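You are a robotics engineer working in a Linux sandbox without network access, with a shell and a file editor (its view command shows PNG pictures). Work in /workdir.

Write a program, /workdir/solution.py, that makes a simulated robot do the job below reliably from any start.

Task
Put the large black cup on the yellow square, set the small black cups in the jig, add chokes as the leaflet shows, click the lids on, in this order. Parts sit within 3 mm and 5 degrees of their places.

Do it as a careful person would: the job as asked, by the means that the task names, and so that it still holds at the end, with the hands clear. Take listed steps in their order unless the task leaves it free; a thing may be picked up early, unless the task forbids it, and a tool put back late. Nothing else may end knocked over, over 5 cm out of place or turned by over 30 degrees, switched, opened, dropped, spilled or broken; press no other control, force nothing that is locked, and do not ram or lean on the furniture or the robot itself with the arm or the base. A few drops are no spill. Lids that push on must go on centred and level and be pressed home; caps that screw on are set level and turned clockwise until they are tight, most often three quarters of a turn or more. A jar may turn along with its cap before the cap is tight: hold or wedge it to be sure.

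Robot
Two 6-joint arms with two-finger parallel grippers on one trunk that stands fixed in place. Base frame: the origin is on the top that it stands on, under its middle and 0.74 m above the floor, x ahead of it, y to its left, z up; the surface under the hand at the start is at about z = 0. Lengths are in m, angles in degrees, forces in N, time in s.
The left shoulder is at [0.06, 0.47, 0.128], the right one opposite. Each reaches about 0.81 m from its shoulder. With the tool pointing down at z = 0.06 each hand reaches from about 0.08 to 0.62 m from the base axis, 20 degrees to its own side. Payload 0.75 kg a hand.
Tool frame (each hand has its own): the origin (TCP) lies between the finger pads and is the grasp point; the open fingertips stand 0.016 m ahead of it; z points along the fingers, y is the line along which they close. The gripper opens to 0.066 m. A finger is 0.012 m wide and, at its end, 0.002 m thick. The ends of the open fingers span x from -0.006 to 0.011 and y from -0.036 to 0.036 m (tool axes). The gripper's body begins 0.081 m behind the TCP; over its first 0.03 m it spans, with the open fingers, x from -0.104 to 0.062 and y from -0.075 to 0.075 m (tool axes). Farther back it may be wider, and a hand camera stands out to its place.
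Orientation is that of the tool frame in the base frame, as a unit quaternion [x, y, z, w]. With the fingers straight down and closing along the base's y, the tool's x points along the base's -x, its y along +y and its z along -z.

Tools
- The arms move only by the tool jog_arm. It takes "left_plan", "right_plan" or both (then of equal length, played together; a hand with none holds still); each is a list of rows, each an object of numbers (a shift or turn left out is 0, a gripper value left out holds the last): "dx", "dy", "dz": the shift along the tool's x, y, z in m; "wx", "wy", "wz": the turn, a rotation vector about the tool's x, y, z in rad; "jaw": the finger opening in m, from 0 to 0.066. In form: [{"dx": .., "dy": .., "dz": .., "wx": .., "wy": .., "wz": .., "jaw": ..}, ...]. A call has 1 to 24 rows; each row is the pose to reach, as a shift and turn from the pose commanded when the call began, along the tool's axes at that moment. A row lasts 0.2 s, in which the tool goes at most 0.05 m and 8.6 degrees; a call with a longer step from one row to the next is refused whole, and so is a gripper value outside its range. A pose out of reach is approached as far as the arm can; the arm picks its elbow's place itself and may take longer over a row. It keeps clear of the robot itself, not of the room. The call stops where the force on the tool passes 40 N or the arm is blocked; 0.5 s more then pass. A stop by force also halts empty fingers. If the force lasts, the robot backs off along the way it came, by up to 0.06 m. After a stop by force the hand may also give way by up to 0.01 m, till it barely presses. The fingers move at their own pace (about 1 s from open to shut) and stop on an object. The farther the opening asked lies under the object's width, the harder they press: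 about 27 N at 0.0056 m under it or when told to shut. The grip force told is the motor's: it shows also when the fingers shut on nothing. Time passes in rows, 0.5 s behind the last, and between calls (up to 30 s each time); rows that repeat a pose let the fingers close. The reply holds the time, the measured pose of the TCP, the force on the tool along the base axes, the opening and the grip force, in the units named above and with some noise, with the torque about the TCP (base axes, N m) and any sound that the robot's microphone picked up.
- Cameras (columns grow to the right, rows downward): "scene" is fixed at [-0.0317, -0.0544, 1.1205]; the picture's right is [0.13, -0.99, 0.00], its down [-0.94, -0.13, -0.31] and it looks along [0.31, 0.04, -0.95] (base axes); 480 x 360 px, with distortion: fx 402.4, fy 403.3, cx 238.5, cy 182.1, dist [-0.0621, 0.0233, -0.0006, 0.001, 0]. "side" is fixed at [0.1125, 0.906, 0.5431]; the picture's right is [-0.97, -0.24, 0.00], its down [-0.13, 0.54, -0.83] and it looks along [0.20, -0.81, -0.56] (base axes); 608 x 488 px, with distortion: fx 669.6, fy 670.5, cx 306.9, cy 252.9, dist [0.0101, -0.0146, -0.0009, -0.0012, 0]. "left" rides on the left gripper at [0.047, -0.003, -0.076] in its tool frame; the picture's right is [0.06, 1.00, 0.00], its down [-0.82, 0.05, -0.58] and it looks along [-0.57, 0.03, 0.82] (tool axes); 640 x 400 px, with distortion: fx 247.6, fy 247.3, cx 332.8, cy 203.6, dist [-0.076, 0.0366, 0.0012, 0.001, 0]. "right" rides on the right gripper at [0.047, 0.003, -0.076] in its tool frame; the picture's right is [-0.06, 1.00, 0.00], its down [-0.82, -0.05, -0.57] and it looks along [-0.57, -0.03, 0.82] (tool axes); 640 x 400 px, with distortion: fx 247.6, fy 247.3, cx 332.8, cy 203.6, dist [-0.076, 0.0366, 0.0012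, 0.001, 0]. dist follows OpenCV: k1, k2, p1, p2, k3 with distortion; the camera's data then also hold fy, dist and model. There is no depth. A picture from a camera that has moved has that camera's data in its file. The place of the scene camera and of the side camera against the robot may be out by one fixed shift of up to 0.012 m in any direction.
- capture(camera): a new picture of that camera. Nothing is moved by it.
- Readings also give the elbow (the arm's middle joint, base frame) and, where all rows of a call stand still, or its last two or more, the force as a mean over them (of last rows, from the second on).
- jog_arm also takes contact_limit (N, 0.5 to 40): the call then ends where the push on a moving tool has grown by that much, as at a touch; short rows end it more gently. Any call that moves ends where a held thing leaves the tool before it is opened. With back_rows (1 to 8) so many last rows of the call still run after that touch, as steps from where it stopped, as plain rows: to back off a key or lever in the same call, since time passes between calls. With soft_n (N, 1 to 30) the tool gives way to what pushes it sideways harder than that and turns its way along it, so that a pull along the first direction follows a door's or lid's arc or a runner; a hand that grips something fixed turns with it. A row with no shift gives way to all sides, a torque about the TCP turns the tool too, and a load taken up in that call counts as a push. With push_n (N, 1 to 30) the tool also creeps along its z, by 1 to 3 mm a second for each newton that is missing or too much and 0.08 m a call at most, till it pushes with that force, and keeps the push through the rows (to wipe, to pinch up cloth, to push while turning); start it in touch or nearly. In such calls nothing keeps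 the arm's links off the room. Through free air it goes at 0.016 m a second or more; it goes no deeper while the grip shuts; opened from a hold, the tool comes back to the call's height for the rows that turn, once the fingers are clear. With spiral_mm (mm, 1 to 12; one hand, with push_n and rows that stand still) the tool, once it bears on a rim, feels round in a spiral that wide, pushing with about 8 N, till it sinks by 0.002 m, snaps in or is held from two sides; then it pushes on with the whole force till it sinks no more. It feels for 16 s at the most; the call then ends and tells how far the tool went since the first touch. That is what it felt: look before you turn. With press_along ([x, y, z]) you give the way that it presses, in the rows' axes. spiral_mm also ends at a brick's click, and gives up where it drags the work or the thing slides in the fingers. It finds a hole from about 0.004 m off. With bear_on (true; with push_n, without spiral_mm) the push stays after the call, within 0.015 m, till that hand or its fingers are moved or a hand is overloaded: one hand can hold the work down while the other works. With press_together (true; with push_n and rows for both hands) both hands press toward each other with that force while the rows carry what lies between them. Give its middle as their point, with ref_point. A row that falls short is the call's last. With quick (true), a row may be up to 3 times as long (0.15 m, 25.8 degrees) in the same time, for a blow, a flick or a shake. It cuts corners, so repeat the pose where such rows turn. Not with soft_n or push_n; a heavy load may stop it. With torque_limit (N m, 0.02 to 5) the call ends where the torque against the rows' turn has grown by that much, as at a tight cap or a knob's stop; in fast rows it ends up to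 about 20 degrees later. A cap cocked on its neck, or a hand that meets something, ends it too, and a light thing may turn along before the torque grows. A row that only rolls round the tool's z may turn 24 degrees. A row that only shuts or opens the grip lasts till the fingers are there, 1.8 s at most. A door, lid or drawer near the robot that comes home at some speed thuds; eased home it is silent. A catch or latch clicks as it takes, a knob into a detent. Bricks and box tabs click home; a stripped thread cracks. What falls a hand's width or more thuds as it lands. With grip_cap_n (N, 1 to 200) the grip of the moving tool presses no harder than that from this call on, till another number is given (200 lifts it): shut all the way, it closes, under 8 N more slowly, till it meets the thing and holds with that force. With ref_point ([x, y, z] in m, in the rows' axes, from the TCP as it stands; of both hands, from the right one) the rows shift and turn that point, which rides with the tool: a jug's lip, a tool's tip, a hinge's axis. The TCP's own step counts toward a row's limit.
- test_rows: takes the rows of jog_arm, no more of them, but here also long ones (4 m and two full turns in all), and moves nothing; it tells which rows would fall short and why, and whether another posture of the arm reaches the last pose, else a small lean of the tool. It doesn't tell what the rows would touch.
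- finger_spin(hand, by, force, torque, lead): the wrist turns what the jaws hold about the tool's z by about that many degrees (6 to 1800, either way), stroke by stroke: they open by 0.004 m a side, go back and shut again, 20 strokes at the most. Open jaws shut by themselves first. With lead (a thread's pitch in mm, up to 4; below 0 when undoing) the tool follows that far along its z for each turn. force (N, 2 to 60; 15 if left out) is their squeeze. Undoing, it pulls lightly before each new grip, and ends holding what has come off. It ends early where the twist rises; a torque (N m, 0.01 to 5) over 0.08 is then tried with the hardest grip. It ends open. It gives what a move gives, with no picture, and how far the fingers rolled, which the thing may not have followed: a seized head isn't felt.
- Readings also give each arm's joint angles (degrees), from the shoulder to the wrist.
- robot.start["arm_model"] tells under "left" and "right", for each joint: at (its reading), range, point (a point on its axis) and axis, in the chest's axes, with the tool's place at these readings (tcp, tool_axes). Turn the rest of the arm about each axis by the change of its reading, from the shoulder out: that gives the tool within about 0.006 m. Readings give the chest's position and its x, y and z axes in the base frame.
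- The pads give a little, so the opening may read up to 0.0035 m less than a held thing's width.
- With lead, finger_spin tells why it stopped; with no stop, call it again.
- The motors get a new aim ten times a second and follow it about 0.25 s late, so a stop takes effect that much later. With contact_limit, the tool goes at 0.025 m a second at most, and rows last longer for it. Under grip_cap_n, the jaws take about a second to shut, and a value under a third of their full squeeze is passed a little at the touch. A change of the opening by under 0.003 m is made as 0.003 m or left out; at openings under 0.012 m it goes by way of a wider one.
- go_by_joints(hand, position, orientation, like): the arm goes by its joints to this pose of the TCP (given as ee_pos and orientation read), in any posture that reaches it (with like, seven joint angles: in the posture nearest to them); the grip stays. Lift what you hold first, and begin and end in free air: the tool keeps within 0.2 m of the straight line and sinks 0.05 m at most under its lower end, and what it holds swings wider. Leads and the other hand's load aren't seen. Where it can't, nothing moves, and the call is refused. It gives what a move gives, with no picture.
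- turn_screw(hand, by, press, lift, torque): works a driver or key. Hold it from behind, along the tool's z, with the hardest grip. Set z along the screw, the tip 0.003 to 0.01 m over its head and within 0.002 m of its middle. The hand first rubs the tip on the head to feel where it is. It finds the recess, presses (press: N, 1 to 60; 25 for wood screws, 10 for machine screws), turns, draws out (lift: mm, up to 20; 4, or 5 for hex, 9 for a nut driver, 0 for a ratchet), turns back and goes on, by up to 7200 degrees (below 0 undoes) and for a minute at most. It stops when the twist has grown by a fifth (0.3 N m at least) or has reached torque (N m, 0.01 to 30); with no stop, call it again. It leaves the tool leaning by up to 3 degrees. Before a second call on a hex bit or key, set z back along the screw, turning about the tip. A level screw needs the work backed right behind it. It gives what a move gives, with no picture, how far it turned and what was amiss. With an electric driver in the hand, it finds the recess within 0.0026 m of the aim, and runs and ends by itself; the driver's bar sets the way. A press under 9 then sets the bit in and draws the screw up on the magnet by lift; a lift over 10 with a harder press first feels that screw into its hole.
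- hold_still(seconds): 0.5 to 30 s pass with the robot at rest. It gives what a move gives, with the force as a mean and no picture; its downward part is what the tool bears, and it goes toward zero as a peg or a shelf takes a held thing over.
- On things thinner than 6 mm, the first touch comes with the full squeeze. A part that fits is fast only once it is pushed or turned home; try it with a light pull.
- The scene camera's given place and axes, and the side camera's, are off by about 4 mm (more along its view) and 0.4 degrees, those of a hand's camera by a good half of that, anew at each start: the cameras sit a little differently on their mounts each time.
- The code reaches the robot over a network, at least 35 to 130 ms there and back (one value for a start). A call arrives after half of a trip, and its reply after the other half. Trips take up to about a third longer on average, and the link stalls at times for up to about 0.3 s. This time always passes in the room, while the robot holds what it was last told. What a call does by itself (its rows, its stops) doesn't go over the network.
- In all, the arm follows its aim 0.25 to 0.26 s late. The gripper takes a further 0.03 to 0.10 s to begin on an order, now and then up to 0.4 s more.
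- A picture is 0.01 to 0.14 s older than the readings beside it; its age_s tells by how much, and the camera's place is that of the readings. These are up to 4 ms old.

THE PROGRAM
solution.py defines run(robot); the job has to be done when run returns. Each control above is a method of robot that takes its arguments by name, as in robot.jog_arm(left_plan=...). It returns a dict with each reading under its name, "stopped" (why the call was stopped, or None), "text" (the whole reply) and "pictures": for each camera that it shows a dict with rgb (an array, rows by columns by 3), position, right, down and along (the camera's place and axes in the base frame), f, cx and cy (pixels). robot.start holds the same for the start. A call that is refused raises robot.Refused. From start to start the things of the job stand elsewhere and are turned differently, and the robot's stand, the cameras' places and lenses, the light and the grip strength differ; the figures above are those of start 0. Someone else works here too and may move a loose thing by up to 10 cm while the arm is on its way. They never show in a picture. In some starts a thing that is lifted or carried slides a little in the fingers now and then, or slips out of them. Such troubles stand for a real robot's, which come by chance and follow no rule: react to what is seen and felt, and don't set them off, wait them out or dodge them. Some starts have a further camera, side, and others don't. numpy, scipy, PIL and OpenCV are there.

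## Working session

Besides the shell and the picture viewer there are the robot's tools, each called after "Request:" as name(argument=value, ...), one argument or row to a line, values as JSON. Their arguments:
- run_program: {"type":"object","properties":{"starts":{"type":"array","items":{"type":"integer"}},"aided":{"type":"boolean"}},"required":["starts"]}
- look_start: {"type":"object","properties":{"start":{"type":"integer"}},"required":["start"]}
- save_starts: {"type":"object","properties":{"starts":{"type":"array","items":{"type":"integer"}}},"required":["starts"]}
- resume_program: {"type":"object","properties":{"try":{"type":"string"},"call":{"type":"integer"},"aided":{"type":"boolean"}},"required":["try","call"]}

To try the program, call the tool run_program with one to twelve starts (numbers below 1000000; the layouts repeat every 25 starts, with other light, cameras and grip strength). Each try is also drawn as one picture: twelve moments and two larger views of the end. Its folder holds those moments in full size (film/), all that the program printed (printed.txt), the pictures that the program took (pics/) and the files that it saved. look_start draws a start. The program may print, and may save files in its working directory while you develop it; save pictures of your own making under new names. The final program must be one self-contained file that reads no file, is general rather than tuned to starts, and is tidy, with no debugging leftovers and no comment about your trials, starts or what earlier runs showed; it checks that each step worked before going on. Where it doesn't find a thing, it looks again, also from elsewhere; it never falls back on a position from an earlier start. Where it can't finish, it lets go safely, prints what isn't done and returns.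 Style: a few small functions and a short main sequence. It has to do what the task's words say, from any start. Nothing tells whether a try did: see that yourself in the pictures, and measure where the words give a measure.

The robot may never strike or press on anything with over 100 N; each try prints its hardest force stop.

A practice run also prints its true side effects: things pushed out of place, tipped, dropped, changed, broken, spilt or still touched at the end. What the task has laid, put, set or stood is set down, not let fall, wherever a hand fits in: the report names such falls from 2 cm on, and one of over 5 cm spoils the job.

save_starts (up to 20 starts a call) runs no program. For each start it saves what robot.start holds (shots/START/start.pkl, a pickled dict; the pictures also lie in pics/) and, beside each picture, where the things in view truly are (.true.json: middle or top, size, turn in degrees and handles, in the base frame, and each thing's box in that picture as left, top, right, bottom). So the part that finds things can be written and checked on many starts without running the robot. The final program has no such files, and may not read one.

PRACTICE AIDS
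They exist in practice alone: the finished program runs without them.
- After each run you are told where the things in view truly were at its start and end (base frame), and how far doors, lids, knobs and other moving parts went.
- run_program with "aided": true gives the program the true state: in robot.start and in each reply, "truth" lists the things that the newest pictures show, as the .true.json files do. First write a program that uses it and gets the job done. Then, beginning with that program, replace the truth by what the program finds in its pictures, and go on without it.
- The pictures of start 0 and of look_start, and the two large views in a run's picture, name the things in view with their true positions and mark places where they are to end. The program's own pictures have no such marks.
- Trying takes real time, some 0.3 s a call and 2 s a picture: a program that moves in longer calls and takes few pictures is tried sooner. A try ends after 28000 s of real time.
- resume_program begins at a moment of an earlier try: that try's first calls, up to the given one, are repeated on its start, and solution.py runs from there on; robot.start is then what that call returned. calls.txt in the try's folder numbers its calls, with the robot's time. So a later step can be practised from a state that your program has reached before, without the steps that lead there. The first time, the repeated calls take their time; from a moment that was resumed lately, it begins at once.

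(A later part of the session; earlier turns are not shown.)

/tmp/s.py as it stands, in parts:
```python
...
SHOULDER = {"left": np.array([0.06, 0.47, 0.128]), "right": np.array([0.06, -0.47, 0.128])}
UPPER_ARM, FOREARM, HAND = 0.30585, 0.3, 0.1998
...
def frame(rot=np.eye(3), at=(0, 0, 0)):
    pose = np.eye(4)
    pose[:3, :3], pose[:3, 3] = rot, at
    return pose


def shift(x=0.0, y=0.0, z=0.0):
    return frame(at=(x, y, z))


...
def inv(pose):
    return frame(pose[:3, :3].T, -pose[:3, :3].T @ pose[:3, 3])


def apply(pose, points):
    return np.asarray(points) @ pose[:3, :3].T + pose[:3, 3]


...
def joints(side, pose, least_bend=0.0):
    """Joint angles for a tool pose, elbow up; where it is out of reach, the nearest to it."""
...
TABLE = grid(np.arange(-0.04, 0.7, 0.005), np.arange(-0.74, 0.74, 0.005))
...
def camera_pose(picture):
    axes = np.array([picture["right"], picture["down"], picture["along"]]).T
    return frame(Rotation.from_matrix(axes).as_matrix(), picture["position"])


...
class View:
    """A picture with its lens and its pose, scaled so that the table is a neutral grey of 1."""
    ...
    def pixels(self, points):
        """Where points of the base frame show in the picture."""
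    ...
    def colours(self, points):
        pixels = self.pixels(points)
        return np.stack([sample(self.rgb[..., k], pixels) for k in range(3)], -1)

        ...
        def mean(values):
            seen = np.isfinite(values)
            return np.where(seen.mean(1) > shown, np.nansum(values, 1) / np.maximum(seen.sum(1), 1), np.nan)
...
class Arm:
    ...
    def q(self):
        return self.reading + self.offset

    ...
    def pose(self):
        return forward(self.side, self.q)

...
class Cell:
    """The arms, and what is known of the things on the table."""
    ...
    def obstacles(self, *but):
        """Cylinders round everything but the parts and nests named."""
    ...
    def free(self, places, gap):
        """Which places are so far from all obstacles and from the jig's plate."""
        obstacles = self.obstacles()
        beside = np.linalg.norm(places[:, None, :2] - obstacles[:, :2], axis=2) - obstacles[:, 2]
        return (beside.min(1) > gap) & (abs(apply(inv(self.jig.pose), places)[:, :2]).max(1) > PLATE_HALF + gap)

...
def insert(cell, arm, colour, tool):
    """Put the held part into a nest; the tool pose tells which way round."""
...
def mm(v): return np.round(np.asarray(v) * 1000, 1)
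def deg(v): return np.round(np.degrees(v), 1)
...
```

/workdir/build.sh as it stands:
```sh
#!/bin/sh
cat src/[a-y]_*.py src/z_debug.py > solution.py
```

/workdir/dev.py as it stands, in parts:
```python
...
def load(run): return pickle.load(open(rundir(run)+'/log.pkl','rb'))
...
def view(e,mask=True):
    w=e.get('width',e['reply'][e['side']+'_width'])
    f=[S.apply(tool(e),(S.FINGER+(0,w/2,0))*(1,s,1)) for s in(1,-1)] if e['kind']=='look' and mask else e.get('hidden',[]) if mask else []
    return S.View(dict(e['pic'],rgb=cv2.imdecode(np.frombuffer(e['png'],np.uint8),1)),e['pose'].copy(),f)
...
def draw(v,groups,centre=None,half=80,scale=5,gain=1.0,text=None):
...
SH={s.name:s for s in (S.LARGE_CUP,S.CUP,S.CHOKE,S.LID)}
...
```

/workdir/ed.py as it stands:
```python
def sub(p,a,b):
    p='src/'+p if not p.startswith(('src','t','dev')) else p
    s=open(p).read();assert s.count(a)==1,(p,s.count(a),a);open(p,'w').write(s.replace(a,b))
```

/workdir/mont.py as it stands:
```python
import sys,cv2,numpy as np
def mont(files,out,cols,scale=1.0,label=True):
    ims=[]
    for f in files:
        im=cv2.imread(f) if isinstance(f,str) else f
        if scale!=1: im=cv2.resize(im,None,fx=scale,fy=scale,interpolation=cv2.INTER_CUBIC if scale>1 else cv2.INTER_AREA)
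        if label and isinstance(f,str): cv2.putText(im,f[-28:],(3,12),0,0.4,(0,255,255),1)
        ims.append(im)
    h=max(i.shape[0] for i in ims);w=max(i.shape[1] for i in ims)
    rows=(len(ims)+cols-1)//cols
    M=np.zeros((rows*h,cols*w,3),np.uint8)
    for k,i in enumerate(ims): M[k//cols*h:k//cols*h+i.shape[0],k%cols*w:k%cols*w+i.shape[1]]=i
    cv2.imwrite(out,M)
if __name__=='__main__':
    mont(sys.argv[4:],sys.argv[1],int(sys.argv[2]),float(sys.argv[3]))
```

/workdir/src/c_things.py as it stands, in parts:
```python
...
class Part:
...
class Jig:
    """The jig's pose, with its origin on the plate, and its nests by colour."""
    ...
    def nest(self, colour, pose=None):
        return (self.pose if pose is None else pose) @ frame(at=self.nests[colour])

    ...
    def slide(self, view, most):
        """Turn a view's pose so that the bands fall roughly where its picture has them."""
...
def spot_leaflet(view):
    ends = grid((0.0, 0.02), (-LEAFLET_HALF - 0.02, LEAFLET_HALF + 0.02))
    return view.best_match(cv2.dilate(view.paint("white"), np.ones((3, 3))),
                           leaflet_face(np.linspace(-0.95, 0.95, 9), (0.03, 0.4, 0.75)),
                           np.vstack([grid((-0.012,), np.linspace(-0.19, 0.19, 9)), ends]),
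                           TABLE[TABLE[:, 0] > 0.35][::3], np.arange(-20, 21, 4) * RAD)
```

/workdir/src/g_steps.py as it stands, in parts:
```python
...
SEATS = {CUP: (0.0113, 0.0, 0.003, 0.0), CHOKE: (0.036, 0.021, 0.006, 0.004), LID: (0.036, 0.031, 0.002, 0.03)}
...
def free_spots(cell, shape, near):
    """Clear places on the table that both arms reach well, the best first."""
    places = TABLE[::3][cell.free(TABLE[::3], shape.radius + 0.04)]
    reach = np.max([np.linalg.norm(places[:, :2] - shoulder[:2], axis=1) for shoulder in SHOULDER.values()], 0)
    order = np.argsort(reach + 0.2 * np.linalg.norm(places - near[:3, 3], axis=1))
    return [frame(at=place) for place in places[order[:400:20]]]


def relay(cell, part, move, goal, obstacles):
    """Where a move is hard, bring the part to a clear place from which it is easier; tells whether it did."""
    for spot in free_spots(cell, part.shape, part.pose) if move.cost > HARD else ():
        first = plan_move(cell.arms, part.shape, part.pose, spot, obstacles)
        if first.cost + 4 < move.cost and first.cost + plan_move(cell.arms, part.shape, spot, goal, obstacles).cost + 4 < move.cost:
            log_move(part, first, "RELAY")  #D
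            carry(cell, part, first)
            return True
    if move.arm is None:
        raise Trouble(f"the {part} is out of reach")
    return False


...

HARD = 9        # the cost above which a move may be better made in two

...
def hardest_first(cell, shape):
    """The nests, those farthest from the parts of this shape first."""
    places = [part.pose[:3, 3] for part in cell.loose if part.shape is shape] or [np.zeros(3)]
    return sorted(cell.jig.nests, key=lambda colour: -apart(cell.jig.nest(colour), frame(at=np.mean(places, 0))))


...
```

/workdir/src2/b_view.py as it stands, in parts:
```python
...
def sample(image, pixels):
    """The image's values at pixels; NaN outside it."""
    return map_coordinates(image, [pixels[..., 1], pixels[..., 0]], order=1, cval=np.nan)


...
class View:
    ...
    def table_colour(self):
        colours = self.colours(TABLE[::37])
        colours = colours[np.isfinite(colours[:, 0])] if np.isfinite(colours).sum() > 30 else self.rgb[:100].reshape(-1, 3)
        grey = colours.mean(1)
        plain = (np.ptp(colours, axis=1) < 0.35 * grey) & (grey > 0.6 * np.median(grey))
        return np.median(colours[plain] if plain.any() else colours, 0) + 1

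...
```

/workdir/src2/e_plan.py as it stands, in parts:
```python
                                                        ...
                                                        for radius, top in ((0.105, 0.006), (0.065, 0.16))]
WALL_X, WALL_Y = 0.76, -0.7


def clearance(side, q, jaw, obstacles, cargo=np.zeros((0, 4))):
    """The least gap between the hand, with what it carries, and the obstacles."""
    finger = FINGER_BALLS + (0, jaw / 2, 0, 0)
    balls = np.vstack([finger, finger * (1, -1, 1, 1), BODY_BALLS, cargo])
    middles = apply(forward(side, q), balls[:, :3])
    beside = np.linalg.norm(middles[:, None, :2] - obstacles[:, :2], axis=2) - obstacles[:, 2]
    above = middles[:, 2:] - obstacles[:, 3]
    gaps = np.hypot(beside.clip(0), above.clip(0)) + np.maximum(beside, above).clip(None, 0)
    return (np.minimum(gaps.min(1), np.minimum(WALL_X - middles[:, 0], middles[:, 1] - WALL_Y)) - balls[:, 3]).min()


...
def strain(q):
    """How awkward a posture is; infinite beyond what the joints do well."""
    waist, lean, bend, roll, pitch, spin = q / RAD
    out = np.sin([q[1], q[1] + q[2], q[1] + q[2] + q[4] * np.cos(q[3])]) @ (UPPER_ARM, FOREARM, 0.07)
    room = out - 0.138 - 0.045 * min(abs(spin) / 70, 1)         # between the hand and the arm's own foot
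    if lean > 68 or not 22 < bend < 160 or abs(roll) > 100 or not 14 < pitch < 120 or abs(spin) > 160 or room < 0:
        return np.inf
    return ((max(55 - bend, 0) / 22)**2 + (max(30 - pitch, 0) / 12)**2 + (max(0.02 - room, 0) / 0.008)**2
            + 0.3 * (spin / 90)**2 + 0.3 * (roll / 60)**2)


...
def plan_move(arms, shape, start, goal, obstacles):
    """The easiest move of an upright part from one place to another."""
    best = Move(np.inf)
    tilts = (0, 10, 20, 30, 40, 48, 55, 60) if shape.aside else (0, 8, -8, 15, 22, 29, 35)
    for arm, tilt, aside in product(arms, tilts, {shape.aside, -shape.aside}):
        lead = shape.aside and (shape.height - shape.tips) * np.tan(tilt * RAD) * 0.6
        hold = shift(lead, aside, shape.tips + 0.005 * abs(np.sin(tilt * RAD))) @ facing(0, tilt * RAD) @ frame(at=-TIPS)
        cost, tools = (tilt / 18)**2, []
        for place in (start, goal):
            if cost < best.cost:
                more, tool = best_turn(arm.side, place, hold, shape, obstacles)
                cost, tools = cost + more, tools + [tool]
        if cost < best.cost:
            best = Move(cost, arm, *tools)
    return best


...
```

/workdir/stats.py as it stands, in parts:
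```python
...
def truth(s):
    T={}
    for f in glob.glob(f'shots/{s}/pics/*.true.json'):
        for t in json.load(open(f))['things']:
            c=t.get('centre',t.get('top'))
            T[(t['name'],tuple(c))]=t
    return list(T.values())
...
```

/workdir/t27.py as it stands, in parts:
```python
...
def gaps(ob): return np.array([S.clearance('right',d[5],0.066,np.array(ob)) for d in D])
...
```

```bash
cd /workdir; cp -r src src3; cat > e6.py <<'EOF'
from ed import sub
sub('e_plan.py','''WALL_X, WALL_Y = 0.76, -0.7
''','''WALL_X, WALL_Y = 0.76, -0.7
KEEP_OUT = 0.125        # the robot keeps its hand about so far from the middle of that arm's foot
''')
sub('e_plan.py','''    return (np.minimum(gaps.min(1), np.minimum(WALL_X - middles[:, 0], middles[:, 1] - WALL_Y)) - balls[:, 3]).min()
''','''    gaps = np.minimum(gaps.min(1), np.minimum(WALL_X - middles[:, 0], middles[:, 1] - WALL_Y)) - balls[:, 3]
    own = (np.linalg.norm(middles - (*SHOULDER[side][:2], 0.03), axis=1) - KEEP_OUT - balls[:, 3])[:len(balls) - len(cargo)].min()
    return min(gaps.min(), max(own, 0.007 + 0.65 * own))
''')
sub('e_plan.py','''    out = np.sin([q[1], q[1] + q[2], q[1] + q[2] + q[4] * np.cos(q[3])]) @ (UPPER_ARM, FOREARM, 0.07)
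    room = out - 0.138 - 0.045 * min(abs(spin) / 70, 1)         # between the hand and the arm's own foot
    if lean > 68 or not 22 < bend < 160 or abs(roll) > 100 or not 14 < pitch < 120 or abs(spin) > 160 or room < 0:
        return np.inf
    return ((max(55 - bend, 0) / 22)**2 + (max(30 - pitch, 0) / 12)**2 + (max(0.02 - room, 0) / 0.008)**2
            + 0.3 * (spin / 90)**2 + 0.3 * (roll / 60)**2)
''','''    if lean > 68 or not 22 < bend < 160 or abs(roll) > 100 or not 14 < pitch < 120 or abs(spin) > 160:
        return np.inf
    return (max(55 - bend, 0) / 22)**2 + (max(30 - pitch, 0) / 12)**2 + 0.4 * (spin / 90)**4 + 0.3 * (spin / 90)**2 + 0.3 * (roll / 60)**2
''')
sub('g_steps.py','''first.cost + 4 < move.cost and first.cost + plan_move(cell.arms, part.shape, spot, goal, obstacles).cost + 4 < move.cost''',
'''first.cost + 2 < move.cost and first.cost + plan_move(cell.arms, part.shape, spot, goal, obstacles).cost + 2 < move.cost''')
sub('g_steps.py','HARD = 9 ','HARD = 4 ')
sub('g_steps.py','''    places = TABLE[::3][cell.free(TABLE[::3], shape.radius + 0.04)]
''','''    places = TABLE[::3][cell.free(TABLE[::3], shape.radius + 0.04) & (TABLE[::3, 0] > shape.radius)]
''')
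EOF
python e6.py; ./build.sh
cat > t31.py <<'EOF'
from dev import *
from stats import truth
import time
S.note=lambda *a:None
class R: pass
def kind(n): return 'choke' if 'choke' in n else {'large black cup':'large cup','small black cup':'small cup','cream lid':'lid'}.get(n)
def cell_of(s):
    r=R();r.start=st=pickle.load(open(f'shots/{s}/start.pkl','rb'));T=truth(s);c=S.Cell(r)
    sq=[t for t in T if t['name']=='yellow square'][0]['top'];c.square=S.shift(sq[0],sq[1])
    c.jig=S.Jig(S.shift(.296,sq[1]+.33,.0085),{k:np.array([x,y,0])*.045 for k,(x,y) in {'red':(1,1),'blue':(1,-1),'yellow':(-1,1),'green':(-1,-1)}.items()})
    p=st['pictures']['scene'];v0=S.View(p,S.camera_pose(p));c.jig.slide(v0,12);c.leaflet=S.spot_leaflet(v0)[1]
    for t in T:
        k=kind(t['name'])
        if k: c.loose.append(S.Part(SH[k],S.shift(*t['centre'][:2]),t['name'].split()[0] if k=='choke' else ''))
    return c
def own(side,tool,jaw):
    f=S.FINGER_BALLS+(0,jaw/2,0,0);B=np.vstack([f,f*(1,-1,1,1),S.BODY_BALLS])
    return (np.linalg.norm(S.apply(tool,B[:,:3])-(*S.SHOULDER[side][:2],.03),axis=1)-.125-B[:,3]).min()
def show(s,part,m,tag=''):
    if m.arm is None: print(s,part,'NONE');return
    g=own(m.arm.side,m.take,part.shape.wide)
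    if m.cost>2.5 or tag or g<.015: print(s,tag,part,m.arm.side,f'cost {m.cost:.1f} tilt {np.degrees(np.arccos(-m.take[2,2])):.0f} own {g*1000:.0f}',S.mm(part.pose[:2,3]),S.deg(S.joints(m.arm.side,m.take)).round(),S.deg(S.joints(m.arm.side,m.leave)).round())
if __name__=='__main__':
  def carry(cell,part,move):
    show(s,part,move,'RELAY');part.pose=S.frame(at=(*(move.leave@S.inv(move.take)@part.pose)[:2,3],0))
  S.carry=carry;S.log_move=lambda *a:None
  for s in map(int,sys.argv[1:]) if sys.argv[1:] else range(25):
    c=cell_of(s);print(s,len(c.loose))
    cup=[p for p in c.loose if p.shape is S.LARGE_CUP][0]
    for _ in range(3):
        m=S.plan_move([c.arms[1]],S.LARGE_CUP,cup.pose,c.square,c.obstacles(cup))
        if not S.relay(c,cup,m,c.square,c.obstacles(cup)): break
    show(s,cup,m);cup.pose=c.square
    for shape in (S.CUP,S.CHOKE,S.LID):
        for colour in S.hardest_first(c,shape):
            for _ in range(3):
                parts=[p for p in c.loose if p.shape is shape and p.colour in('',colour)]
                if not parts: break
                goal=c.jig.nest(colour)@S.shift(z=S.SEATS[shape][1])
                m,part=min(((S.plan_move(c.arms,shape,p.pose,goal,c.obstacles(p,colour)),p) for p in parts),key=lambda o:o[0].cost)
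                try:
                    if not S.relay(c,part,m,goal,c.obstacles(part,colour)): break
                except S.Trouble as e: print(s,e);break
            if not parts: print(s,'missing',shape.name);continue
            show(s,part,m);c.loose.remove(part);part.pose=c.jig.nest(colour)@S.shift(z=S.SEATS[shape][3]);c.stacks[colour].append(part)
EOF
time python t31.py | sed -E 's/ +/ /g'
```

```text
0 13
0 red choke left cost 2.5 tilt 8 own 8 [213. 456.] [ -8. -6. 139. 2. 55. 11.] [-63. 57. 41. 8. 83. 86.]
1 13
1 large cup right cost 6.9 tilt 40 own 435 [628. -64.] [ 35. 58. 35. 24. 54. -39.] [ 28. -2. 123. 43. 30. -64.]
2 13
3 13
3 large cup right cost 12.6 tilt 55 own 431 [636. -9.] [ 41. 63. 34. 21. 31. -26.] [ 60. 25. 99. -68. 56. 111.]
3 lid left cost 3.0 tilt 22 own 429 [403. -84.] [-58. 65. 33. 0. 60. -0.] [-60. 10. 115. -0. 33. 0.]
3 lid left cost 3.2 tilt 29 own 411 [ 280. -152.] [-70. 61. 43. 0. 47. -0.] [-45. 17. 109. -20. 28. 35.]
3 RELAY lid right cost 0.8 tilt 0 own 374 [ 508. -145.] [ 36. 59. 42. 0. 79. -45.] [82. 42. 73. -0. 65. 45.]
4 13
4 lid right cost 2.3 tilt 8 own 3 [ 178. -381.] [ 32. -8. 141. 4. 54. 22.] [53. 50. 52. 7. 83. 56.]
4 lid right cost 2.6 tilt 22 own 73 [ 291. -295.] [ 37. 1. 135. -0. 21. 0.] [66. 25. 95. -0. 38. 0.]
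5 13
5 large cup right cost 3.1 tilt 30 own 410 [577. -92.] [ 37. 48. 49. 17. 57. -35.] [ 31. -2. 119. 6. 33. -12.]
6 13
6 green choke left cost 3.2 tilt 22 own 16 [157. 267.] [-72. -12. 146. 19. 27. -38.] [-73. 61. 34. -0. 63. 0.]
6 lid right cost 0.6 tilt 8 own 13 [ 225. -457.] [ -3. -5. 138. 6. 53. 34.] [49. 37. 74. 0. 77. 0.]
7 13
8 13
8 large cup right cost 3.6 tilt 30 own 423 [ 606. -110.] [ 34. 51. 43. 16. 60. -34.] [ 31. -2. 119. 6. 33. -12.]
9 13
9 small cup left cost 2.0 tilt 8 own 4 [150. 359.] [-54. -10. 140. 2. 57. 11.] [-66. 45. 64. 0. 78. 0.]
10 13
10 small cup left cost 1.6 tilt 8 own 6 [169. 374.] [-38. -9. 140. -2. 57. -11.] [-66. 45. 64. 0. 78. 0.]
11 13
12 13
12 RELAY blue choke left cost 1.2 tilt 8 own 8 [179. 374.] [-36. -7. 139. -2. 55. -11.] [-81. 47. 64. -4. 76. -27.]
12 green choke left cost 3.0 tilt 22 own 214 [392. 191.] [-40. 24. 105. -0. 29. 0.] [-73. 61. 34. -0. 63. 0.]
12 lid right cost 2.5 tilt 22 own 30 [ 283. -440.] [-10. -5. 142. 33. 38. -88.] [ 60. 10. 115. -0. 33. 0.]
13 13
13 green choke left cost 3.0 tilt 29 own 274 [419. 109.] [-42. 34. 92. -19. 28. 34.] [-73. 55. 48. -0. 48. -0.]
13 RELAY blue choke left cost 0.1 tilt 0 own 185 [407. 358.] [-18. 24. 102. 0. 54. -0.] [-82. 42. 73. 0. 65. -45.]
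14 13
15 13
15 large cup right cost 4.9 tilt 30 own 441 [588. -53.] [ 39. 57. 32. 16. 65. -33.] [ 31. -2. 119. 6. 33. -12.]
16 13
17 13
18 13
18 large cup right cost 3.5 tilt 30 own 421 [584. -82.] [ 37. 51. 44. 16. 60. -34.] [ 42. 7. 110. 8. 34. -14.]
18 small cup left cost 2.0 tilt 8 own 3 [173. 383.] [-40. -10. 140. 2. 57. 11.] [-60. 30. 90. 0. 68. -0.]
19 13
19 small cup left cost 1.1 tilt 8 own 8 [209. 475.] [ -1. -8. 139. 2. 57. 11.] [-63. 37. 78. -0. 72. -0.]
19 blue choke left cost 1.2 tilt 0 own 11 [189. 362.] [-41. -10. 141. -0. 49. 29.] [-59. 55. 43. 0. 82. -0.]
20 13
20 small cup right cost 3.4 tilt 29 own 411 [313. 137.] [67. 60. 43. 0. 48. 0.] [ 54. 20. 110. -23. 24. 39.]
20 lid right cost 0.4 tilt 8 own 15 [ 194. -557.] [-38. -5. 139. 4. 54. 22.] [60. 28. 89. -0. 72. 0.]
21 13
22 13
22 blue choke right cost 3.0 tilt 29 own 404 [144. 177.] [83. 59. 46. -0. 46. 0.] [ 45. 18. 109. 21. 27. -36.]
22 green choke left cost 3.7 tilt 22 own 13 [201. 316.] [-32. -13. 147. -29. 34. 67.] [-73. 61. 34. -0. 63. 0.]
23 13
23 RELAY blue choke left cost 0.2 tilt 8 own 19 [210. 397.] [-28. -4. 137. 2. 55. 11.] [-80. 44. 69. -4. 74. -27.]
23 green choke left cost 3.2 tilt 22 own 41 [254. 310.] [-33. -6. 142. -19. 25. 37.] [-73. 61. 34. -0. 63. 0.]
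23 lid right cost 3.6 tilt 8 own -3 [ 180. -395.] [ 26. -9. 142. 4. 55. 22.] [60. 28. 89. -0. 72. 0.]
24 13
real	0m28.656s
user	0m28.549s
sys	0m0.288s
```

```bash
cd /workdir; python - <<'EOF'
from ed import sub
sub('e_plan.py','(0, 8, -8, 15, 22, 29, 35)','(0, 8, -8, 15, -15, 22, -22, 29, 35)')
sub('e_plan.py','max(own, 0.007 + 0.65 * own)','min(own + 0.01, 0.008 + 0.6 * own + max(own - 0.02, 0))')
EOF
python - <<'EOF'
import numpy as np
for own in (-.01,-.007,-.003,0,.005,.01,.02,.03): print(own, max(own,.007+.65*own), min(own + 0.01, 0.008 + 0.6 * own + max(own - 0.02, 0)))
EOF
python - <<'EOF'
import sys; sys.path.insert(0,'/workdir')
from ed import sub
sub('e_plan.py','min(own + 0.01, 0.008 + 0.6 * own + max(own - 0.02, 0))','max(own, 0.007 + 0.65 * own)')
EOF
./build.sh; python t31.py 0 4 9 10 12 18 19 23| sed -E 's/ +/ /g'
```

```text
-0.01 0.0004999999999999996 0.0
-0.007 0.00245 0.003
-0.003 0.00505 0.006200000000000001
0 0.007 0.008
0.005 0.01025 0.011
0.01 0.013500000000000002 0.014
0.02 0.02 0.02
0.03 0.03 0.036
0 13
4 13
4 lid right cost 1.4 tilt 15 own 14 [ 178. -381.] [ 41. -1. 136. -3. 60. -9.] [50. 50. 52. 14. 84. 66.]
9 13
10 13
12 13
12 RELAY blue choke left cost 0.7 tilt 15 own 19 [179. 374.] [-39. -0. 135. -0. 60. -0.] [-80. 52. 56. -7. 86. -25.]
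12 green choke left cost 3.0 tilt 22 own 214 [392. 191.] [-40. 24. 105. -0. 29. 0.] [-73. 61. 34. -0. 63. 0.]
18 13
18 large cup right cost 3.5 tilt 30 own 421 [584. -82.] [ 37. 51. 44. 16. 60. -34.] [ 42. 7. 110. 8. 34. -14.]
18 small cup left cost 0.9 tilt 15 own 15 [173. 383.] [-38. -3. 136. 0. 62. -0.] [-58. 34. 84. -3. 76. -12.]
19 13
19 blue choke left cost 1.2 tilt 0 own 11 [189. 362.] [-41. -10. 141. -0. 49. 29.] [-59. 55. 43. 0. 82. -0.]
23 13
23 RELAY blue choke left cost 0.2 tilt 8 own 19 [210. 397.] [-28. -4. 137. 2. 55. 11.] [-80. 44. 69. -4. 74. -27.]
23 green choke left cost 3.2 tilt 22 own 41 [254. 310.] [-33. -6. 142. -19. 25. 37.] [-73. 61. 34. -0. 63. 0.]
23 lid right cost 1.5 tilt 15 own 9 [ 180. -395.] [ 32. -2. 137. -0. 60. -0.] [60. 32. 82. -0. 80. -0.]
```

```bash
cd /workdir; cat > t32.py <<'EOF'
from t31 import *
ims=[]
for s in range(25):
    c=cell_of(s);st=c.robot.start;best=None
    p=st['pictures']['scene'];v=S.View(p,S.camera_pose(p));c.jig.slide(v,12)
    a,u=np.meshgrid(np.linspace(1.05,-1.05,400),np.linspace(1.0,-.05,230))
    pts=np.stack([u*S.LEAFLET_DEPTH,a*S.LEAFLET_HALF,u*S.LEAFLET_HEIGHT],-1)
    px=v.pixels(S.apply(c.leaflet,pts)).astype(np.float32)
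    im=cv2.remap(p['rgb'][...,::-1].copy(),px[...,0],px[...,1],cv2.INTER_CUBIC)
    cv2.putText(im,str(s),(3,14),0,.5,(0,0,255),1);ims.append(im)
mont(ims,'v/a.png',5)
EOF
python t32.py
```

```text
(no output)
```

View /workdir/v/a.png

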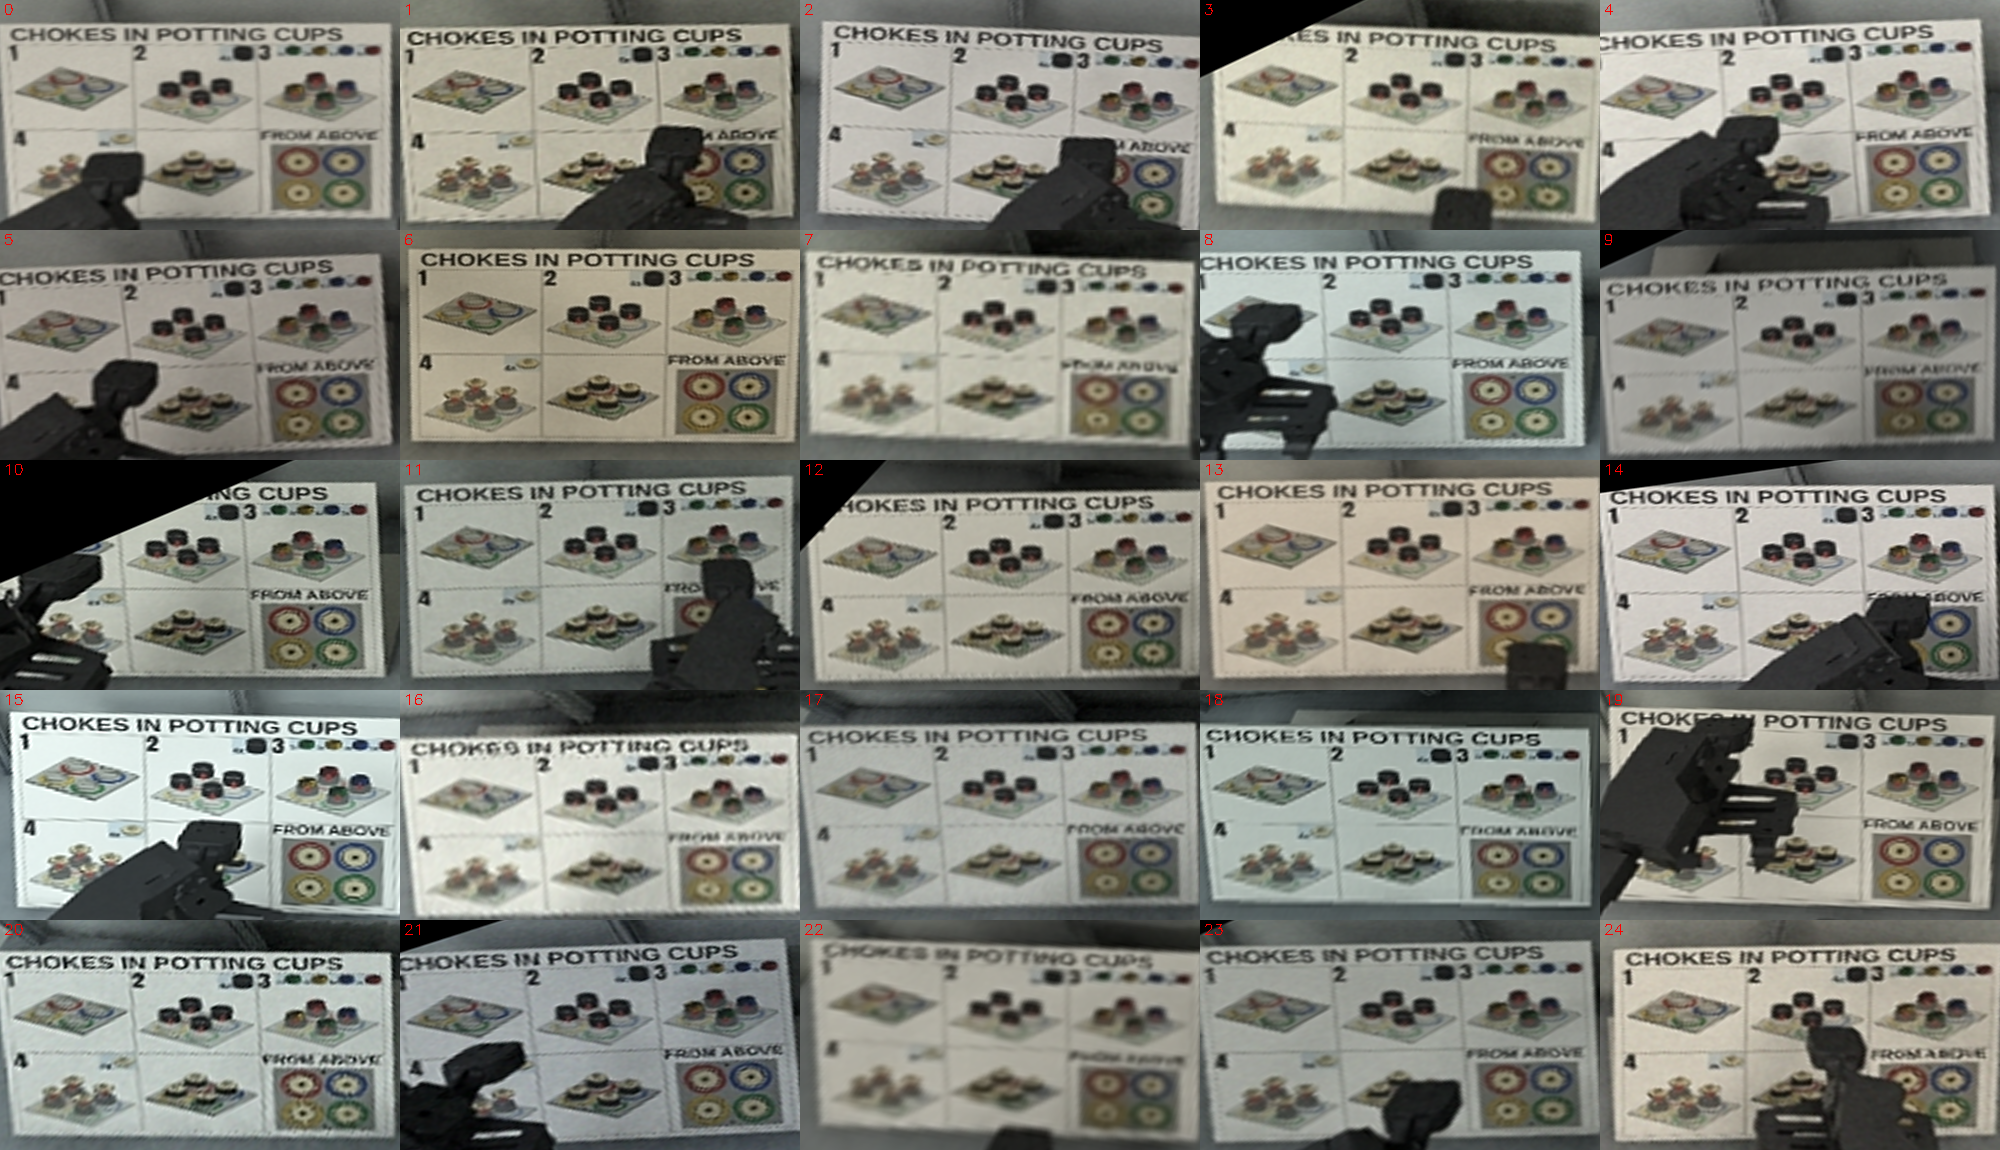

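```bash
cd /workdir; cat > t33.py <<'EOF'
from dev import *
orig=S.View.table_colour
def tc(self):
    self.tc=orig(self);c=self.colours(S.TABLE[::37]);self.nt=np.isfinite(c[:,0]).sum();return self.tc
S.View.table_colour=tc
for d in sorted(glob.glob('runs/021_*')):
    L=load(d)
    for side in('left','right'):
        R=np.array([[i,*(v:=view(e)).tc,v.nt,np.nanmean(v.picture['rgb'])] for i,e in enumerate(L) if e['kind']=='look' and e['side']==side])
        g=R[:,1:4].mean(1);rb=R[:,1]/R[:,3];gb=R[:,2]/R[:,3]
        print(d[-7:],side,len(R),'grey',np.percentile(g,[0,10,50,90,100]).round(),'r/b',np.percentile(rb,[0,10,50,90,100]).round(2),'n',np.percentile(R[:,4],[0,10,50]).round(),'mean',np.percentile(R[:,5],[0,50,100]).round(),R[abs(rb/np.median(rb)-1)>.06,0].astype(int)[:8])
EOF
python t33.py
```

```text
start11 left 94 grey [108. 114. 123. 134. 171.] r/b [0.97 0.98 0.99 1.01 1.07] n [ 17.  46. 130.] mean [ 68.  83. 104.] [  8 297 299 301 304 395]
start11 right 54 grey [105. 119. 135. 156. 219.] r/b [0.96 0.97 0.99 1.07 1.15] n [ 26.  34. 103.] mean [ 60.  84. 109.] [ 79  86 104 111 113 132 134 140]
start12 left 26 grey [ 95. 105. 119. 135. 147.] r/b [1.01 1.02 1.03 1.11 1.11] n [102. 131. 174.] mean [ 72.  91. 112.] [223 225 227 230 232 234]
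start12 right 35 grey [103. 127. 155. 190. 247.] r/b [1.   1.   1.01 1.06 1.11] n [ 55.  86. 127.] mean [ 75.  96. 121.] [107 109 123 127]
start14 left 65 grey [104. 126. 134. 142. 159.] r/b [0.98 0.98 0.99 1.02 1.05] n [ 43.  68. 136.] mean [ 70.  91. 116.] [420 422]
start14 right 74 grey [ 21.  97. 113. 125. 135.] r/b [0.92 0.93 0.94 0.98 1.01] n [ 23.  46. 100.] mean [ 50.  73. 102.] [ 98 103]
start15 left 84 grey [ 65. 116. 139. 151. 166.] r/b [0.87 0.91 0.92 0.94 0.96] n [ 13.  48. 120.] mean [ 75. 102. 129.] []
start15 right 81 grey [111. 122. 134. 159. 168.] r/b [0.84 0.86 0.87 0.91 0.92] n [13. 27. 80.] mean [ 64.  91. 128.] []
start16 left 79 grey [117. 129. 140. 160. 169.] r/b [0.99 0.99 1.01 1.02 1.06] n [ 20.  57. 136.] mean [ 80. 103. 134.] []
start16 right 44 grey [ 38. 121. 150. 169. 181.] r/b [0.97 0.97 0.98 1.03 1.09] n [ 14.  41. 118.] mean [ 66.  96. 131.] [ 76  81  83 391]
start17 left 71 grey [ 92. 112. 123. 135. 147.] r/b [1.   1.   1.01 1.03 1.12] n [ 32.  60. 128.] mean [ 72.  93. 120.] [293 295]
start17 right 55 grey [ 93. 106. 128. 151. 160.] r/b [1.11 1.13 1.14 1.16 1.2 ] n [ 30.  55. 110.] mean [ 54.  85. 110.] []
_start7 left 71 grey [ 72. 100. 114. 124. 150.] r/b [0.92 0.93 0.94 0.96 1.08] n [  9.  39. 127.] mean [ 64.  80. 113.] [ 16 128 130 132 320]
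_start7 right 46 grey [119. 126. 139. 153. 157.] r/b [0.97 0.98 0.99 1.02 1.05] n [ 45.  66. 154.] mean [ 67.  91. 115.] [394]
_start8 left 80 grey [113. 119. 129. 150. 215.] r/b [0.94 0.96 0.97 1.02 1.18] n [ 21.  65. 140.] mean [ 74.  90. 127.] [100 102 104 106 289 291 349 353]
_start8 right 44 grey [101. 123. 151. 206. 255.] r/b [0.91 0.92 0.93 1.01 1.18] n [ 0. 41. 92.] mean [ 62.  99. 126.] [ 23  43  71  80 391 393 402 412]
```

```bash
cd /workdir; cat > t34.py <<'EOF'
from dev import *
orig=S.View.table_colour
def tc(self):
    self.tc=orig(self);return self.tc
S.View.table_colour=tc
out=[]
for d in sorted(glob.glob('runs/021_*')):
    L=load(d)
    for side in('left','right'):
        V=[(i,view(e)) for i,e in enumerate(L) if e['kind']=='look' and e['side']==side]
        med=np.median([v.tc for i,v in V],0)
        for i,v in V:
            dev=abs(np.log(v.tc.mean()/med.mean()))+4*np.ptp(np.log(v.tc/med))
            out.append((dev,draw(v,[],scale=.5,text=f"{d[-2:]} {i} {v.tc.round()} {med.round()}")))
out.sort(key=lambda o:-o[0]);mont([o[1] for o in out[:30]],'v/a.png',6)
EOF
python t34.py; cat runs/021_*/notes.txt | grep "  jig " | awk '{print $3}' | sort -n | head -12 | tr '\n' ' '
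```

```text
35 45 61 64 68 71 73 73 76 76 77 79 
```

View /workdir/v/a.png

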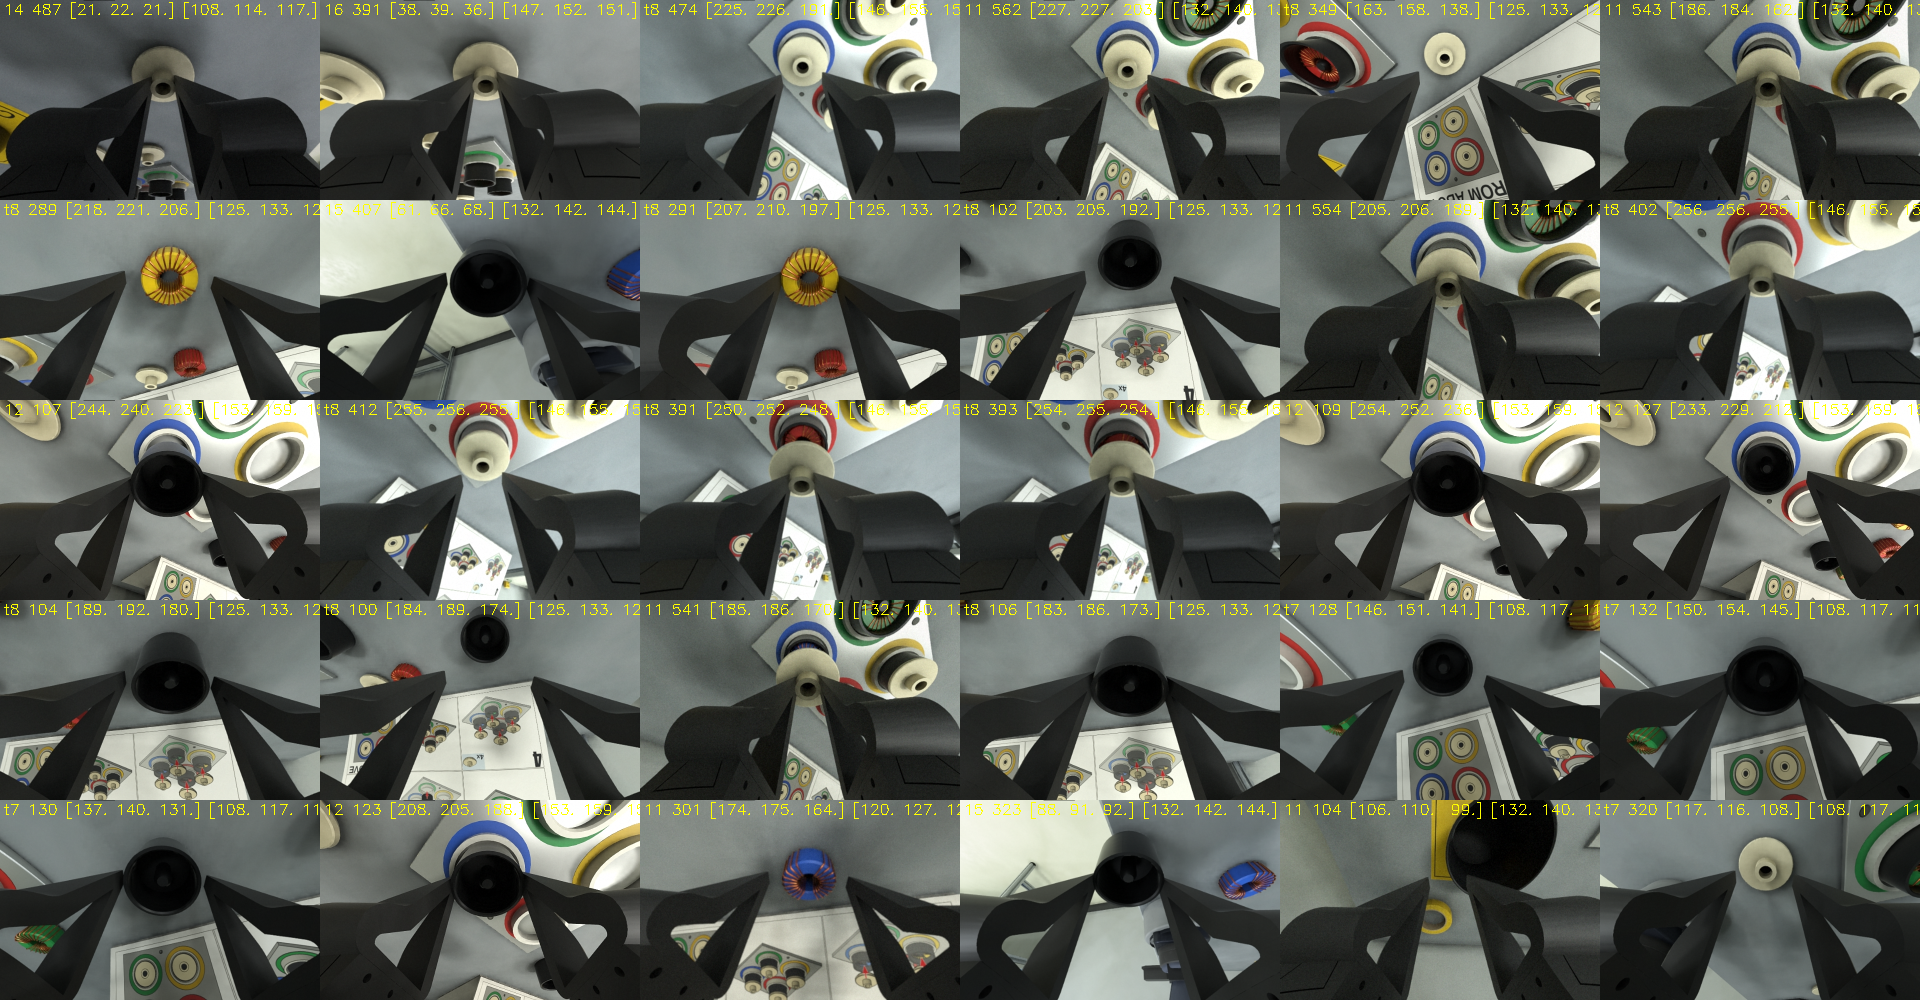

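```bash
cd /workdir; python - <<'EOF'
from ed import sub
sub('b_view.py','''        colours = self.colours(TABLE[::37])
        colours = colours[np.isfinite(colours[:, 0])] if np.isfinite(colours).sum() > 30 else self.rgb[:100].reshape(-1, 3)
''','''        """The usual plain colour in those parts of the picture that should show the table."""
        pixels = np.unique(self.pixels(TABLE[::3]) // 16, axis=0) * 16
        colours = np.stack([sample(self.rgb[..., k], pixels) for k in range(3)], -1)
        colours = colours[np.isfinite(colours[:, 0])] if np.isfinite(colours).sum() > 30 else self.rgb[:100].reshape(-1, 3)
''')
EOF
./build.sh; python t33.py; python t34.py; python t22.py
```

```text
start11 left 94 grey [ 99. 115. 123. 133. 138.] r/b [0.98 0.99 1.   1.02 1.03] n [ 17.  46. 130.] mean [ 68.  83. 104.] []
start11 right 54 grey [106. 112. 129. 142. 169.] r/b [0.98 0.98 0.99 1.01 1.02] n [ 26.  34. 103.] mean [ 60.  84. 109.] []
start12 left 26 grey [114. 118. 125. 129. 142.] r/b [1.01 1.02 1.03 1.05 1.05] n [102. 131. 174.] mean [ 72.  91. 112.] []
start12 right 35 grey [111. 124. 142. 158. 175.] r/b [1.   1.   1.01 1.04 1.05] n [ 55.  86. 127.] mean [ 75.  96. 121.] []
start14 left 65 grey [116. 129. 138. 150. 155.] r/b [0.98 0.99 1.   1.01 1.02] n [ 43.  68. 136.] mean [ 70.  91. 116.] []
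start14 right 74 grey [ 96. 103. 117. 130. 139.] r/b [0.92 0.93 0.95 0.96 1.  ] n [ 23.  46. 100.] mean [ 50.  73. 102.] []
start15 left 84 grey [ 92. 131. 146. 155. 161.] r/b [0.91 0.92 0.93 0.94 0.95] n [ 13.  48. 120.] mean [ 75. 102. 129.] []
start15 right 81 grey [120. 123. 142. 154. 160.] r/b [0.86 0.87 0.88 0.89 0.91] n [13. 27. 80.] mean [ 64.  91. 128.] []
start16 left 79 grey [117. 135. 145. 157. 169.] r/b [0.99 1.   1.01 1.02 1.04] n [ 20.  57. 136.] mean [ 80. 103. 134.] []
start16 right 44 grey [122. 131. 146. 156. 170.] r/b [0.97 0.97 0.99 1.01 1.1 ] n [ 14.  41. 118.] mean [ 66.  96. 131.] [391]
start17 left 71 grey [118. 125. 136. 149. 161.] r/b [0.99 1.01 1.02 1.03 1.04] n [ 32.  60. 128.] mean [ 72.  93. 120.] []
start17 right 55 grey [103. 111. 130. 140. 153.] r/b [1.12 1.13 1.15 1.17 1.18] n [ 30.  55. 110.] mean [ 54.  85. 110.] []
_start7 left 71 grey [105. 110. 118. 128. 145.] r/b [0.93 0.94 0.95 0.96 0.99] n [  9.  39. 127.] mean [ 64.  80. 113.] []
_start7 right 46 grey [116. 121. 135. 145. 151.] r/b [0.96 0.98 0.99 1.02 1.04] n [ 45.  66. 154.] mean [ 67.  91. 115.] []
_start8 left 80 grey [114. 117. 127. 137. 155.] r/b [0.95 0.96 0.98 0.99 1.01] n [ 21.  65. 140.] mean [ 74.  90. 127.] []
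_start8 right 44 grey [103. 121. 144. 155. 164.] r/b [0.91 0.92 0.94 0.96 1.03] n [ 0. 41. 92.] mean [ 62.  99. 126.] [412]
('choke', np.False_) 16 score [0.5  0.5  0.54 0.65] share [0.31 0.33 0.38 0.58 0.8 ] [600.5 731.5]
('choke', np.True_) 85 score [0.57 0.88 0.98 1.  ] share [0.66 0.86 1.   1.   1.  ] [3.4 8.9]
('large cup', np.True_) 18 score [0.54 0.93 1.   1.  ] share [0.33 0.91 0.97 1.   1.  ] [3.  7.6]
('lid', np.False_) 1 score [0.59 0.59 0.59 0.59] share [0.76 0.76 0.76 0.76 0.76] [756. 756.]
('lid', np.True_) 107 score [0.58 0.79 0.91 1.  ] share [0.75 0.91 1.   1.   1.  ] [3.5 7.6]
('small cup', np.False_) 5 score [0.5  0.51 0.57 0.68] share [0.42 0.43 0.53 0.63 0.69] [374.2 672.2]
('small cup', np.True_) 98 score [0.51 0.85 0.98 1.  ] share [0.26 0.65 0.82 1.   1.  ] [ 3.7 16.6]
```

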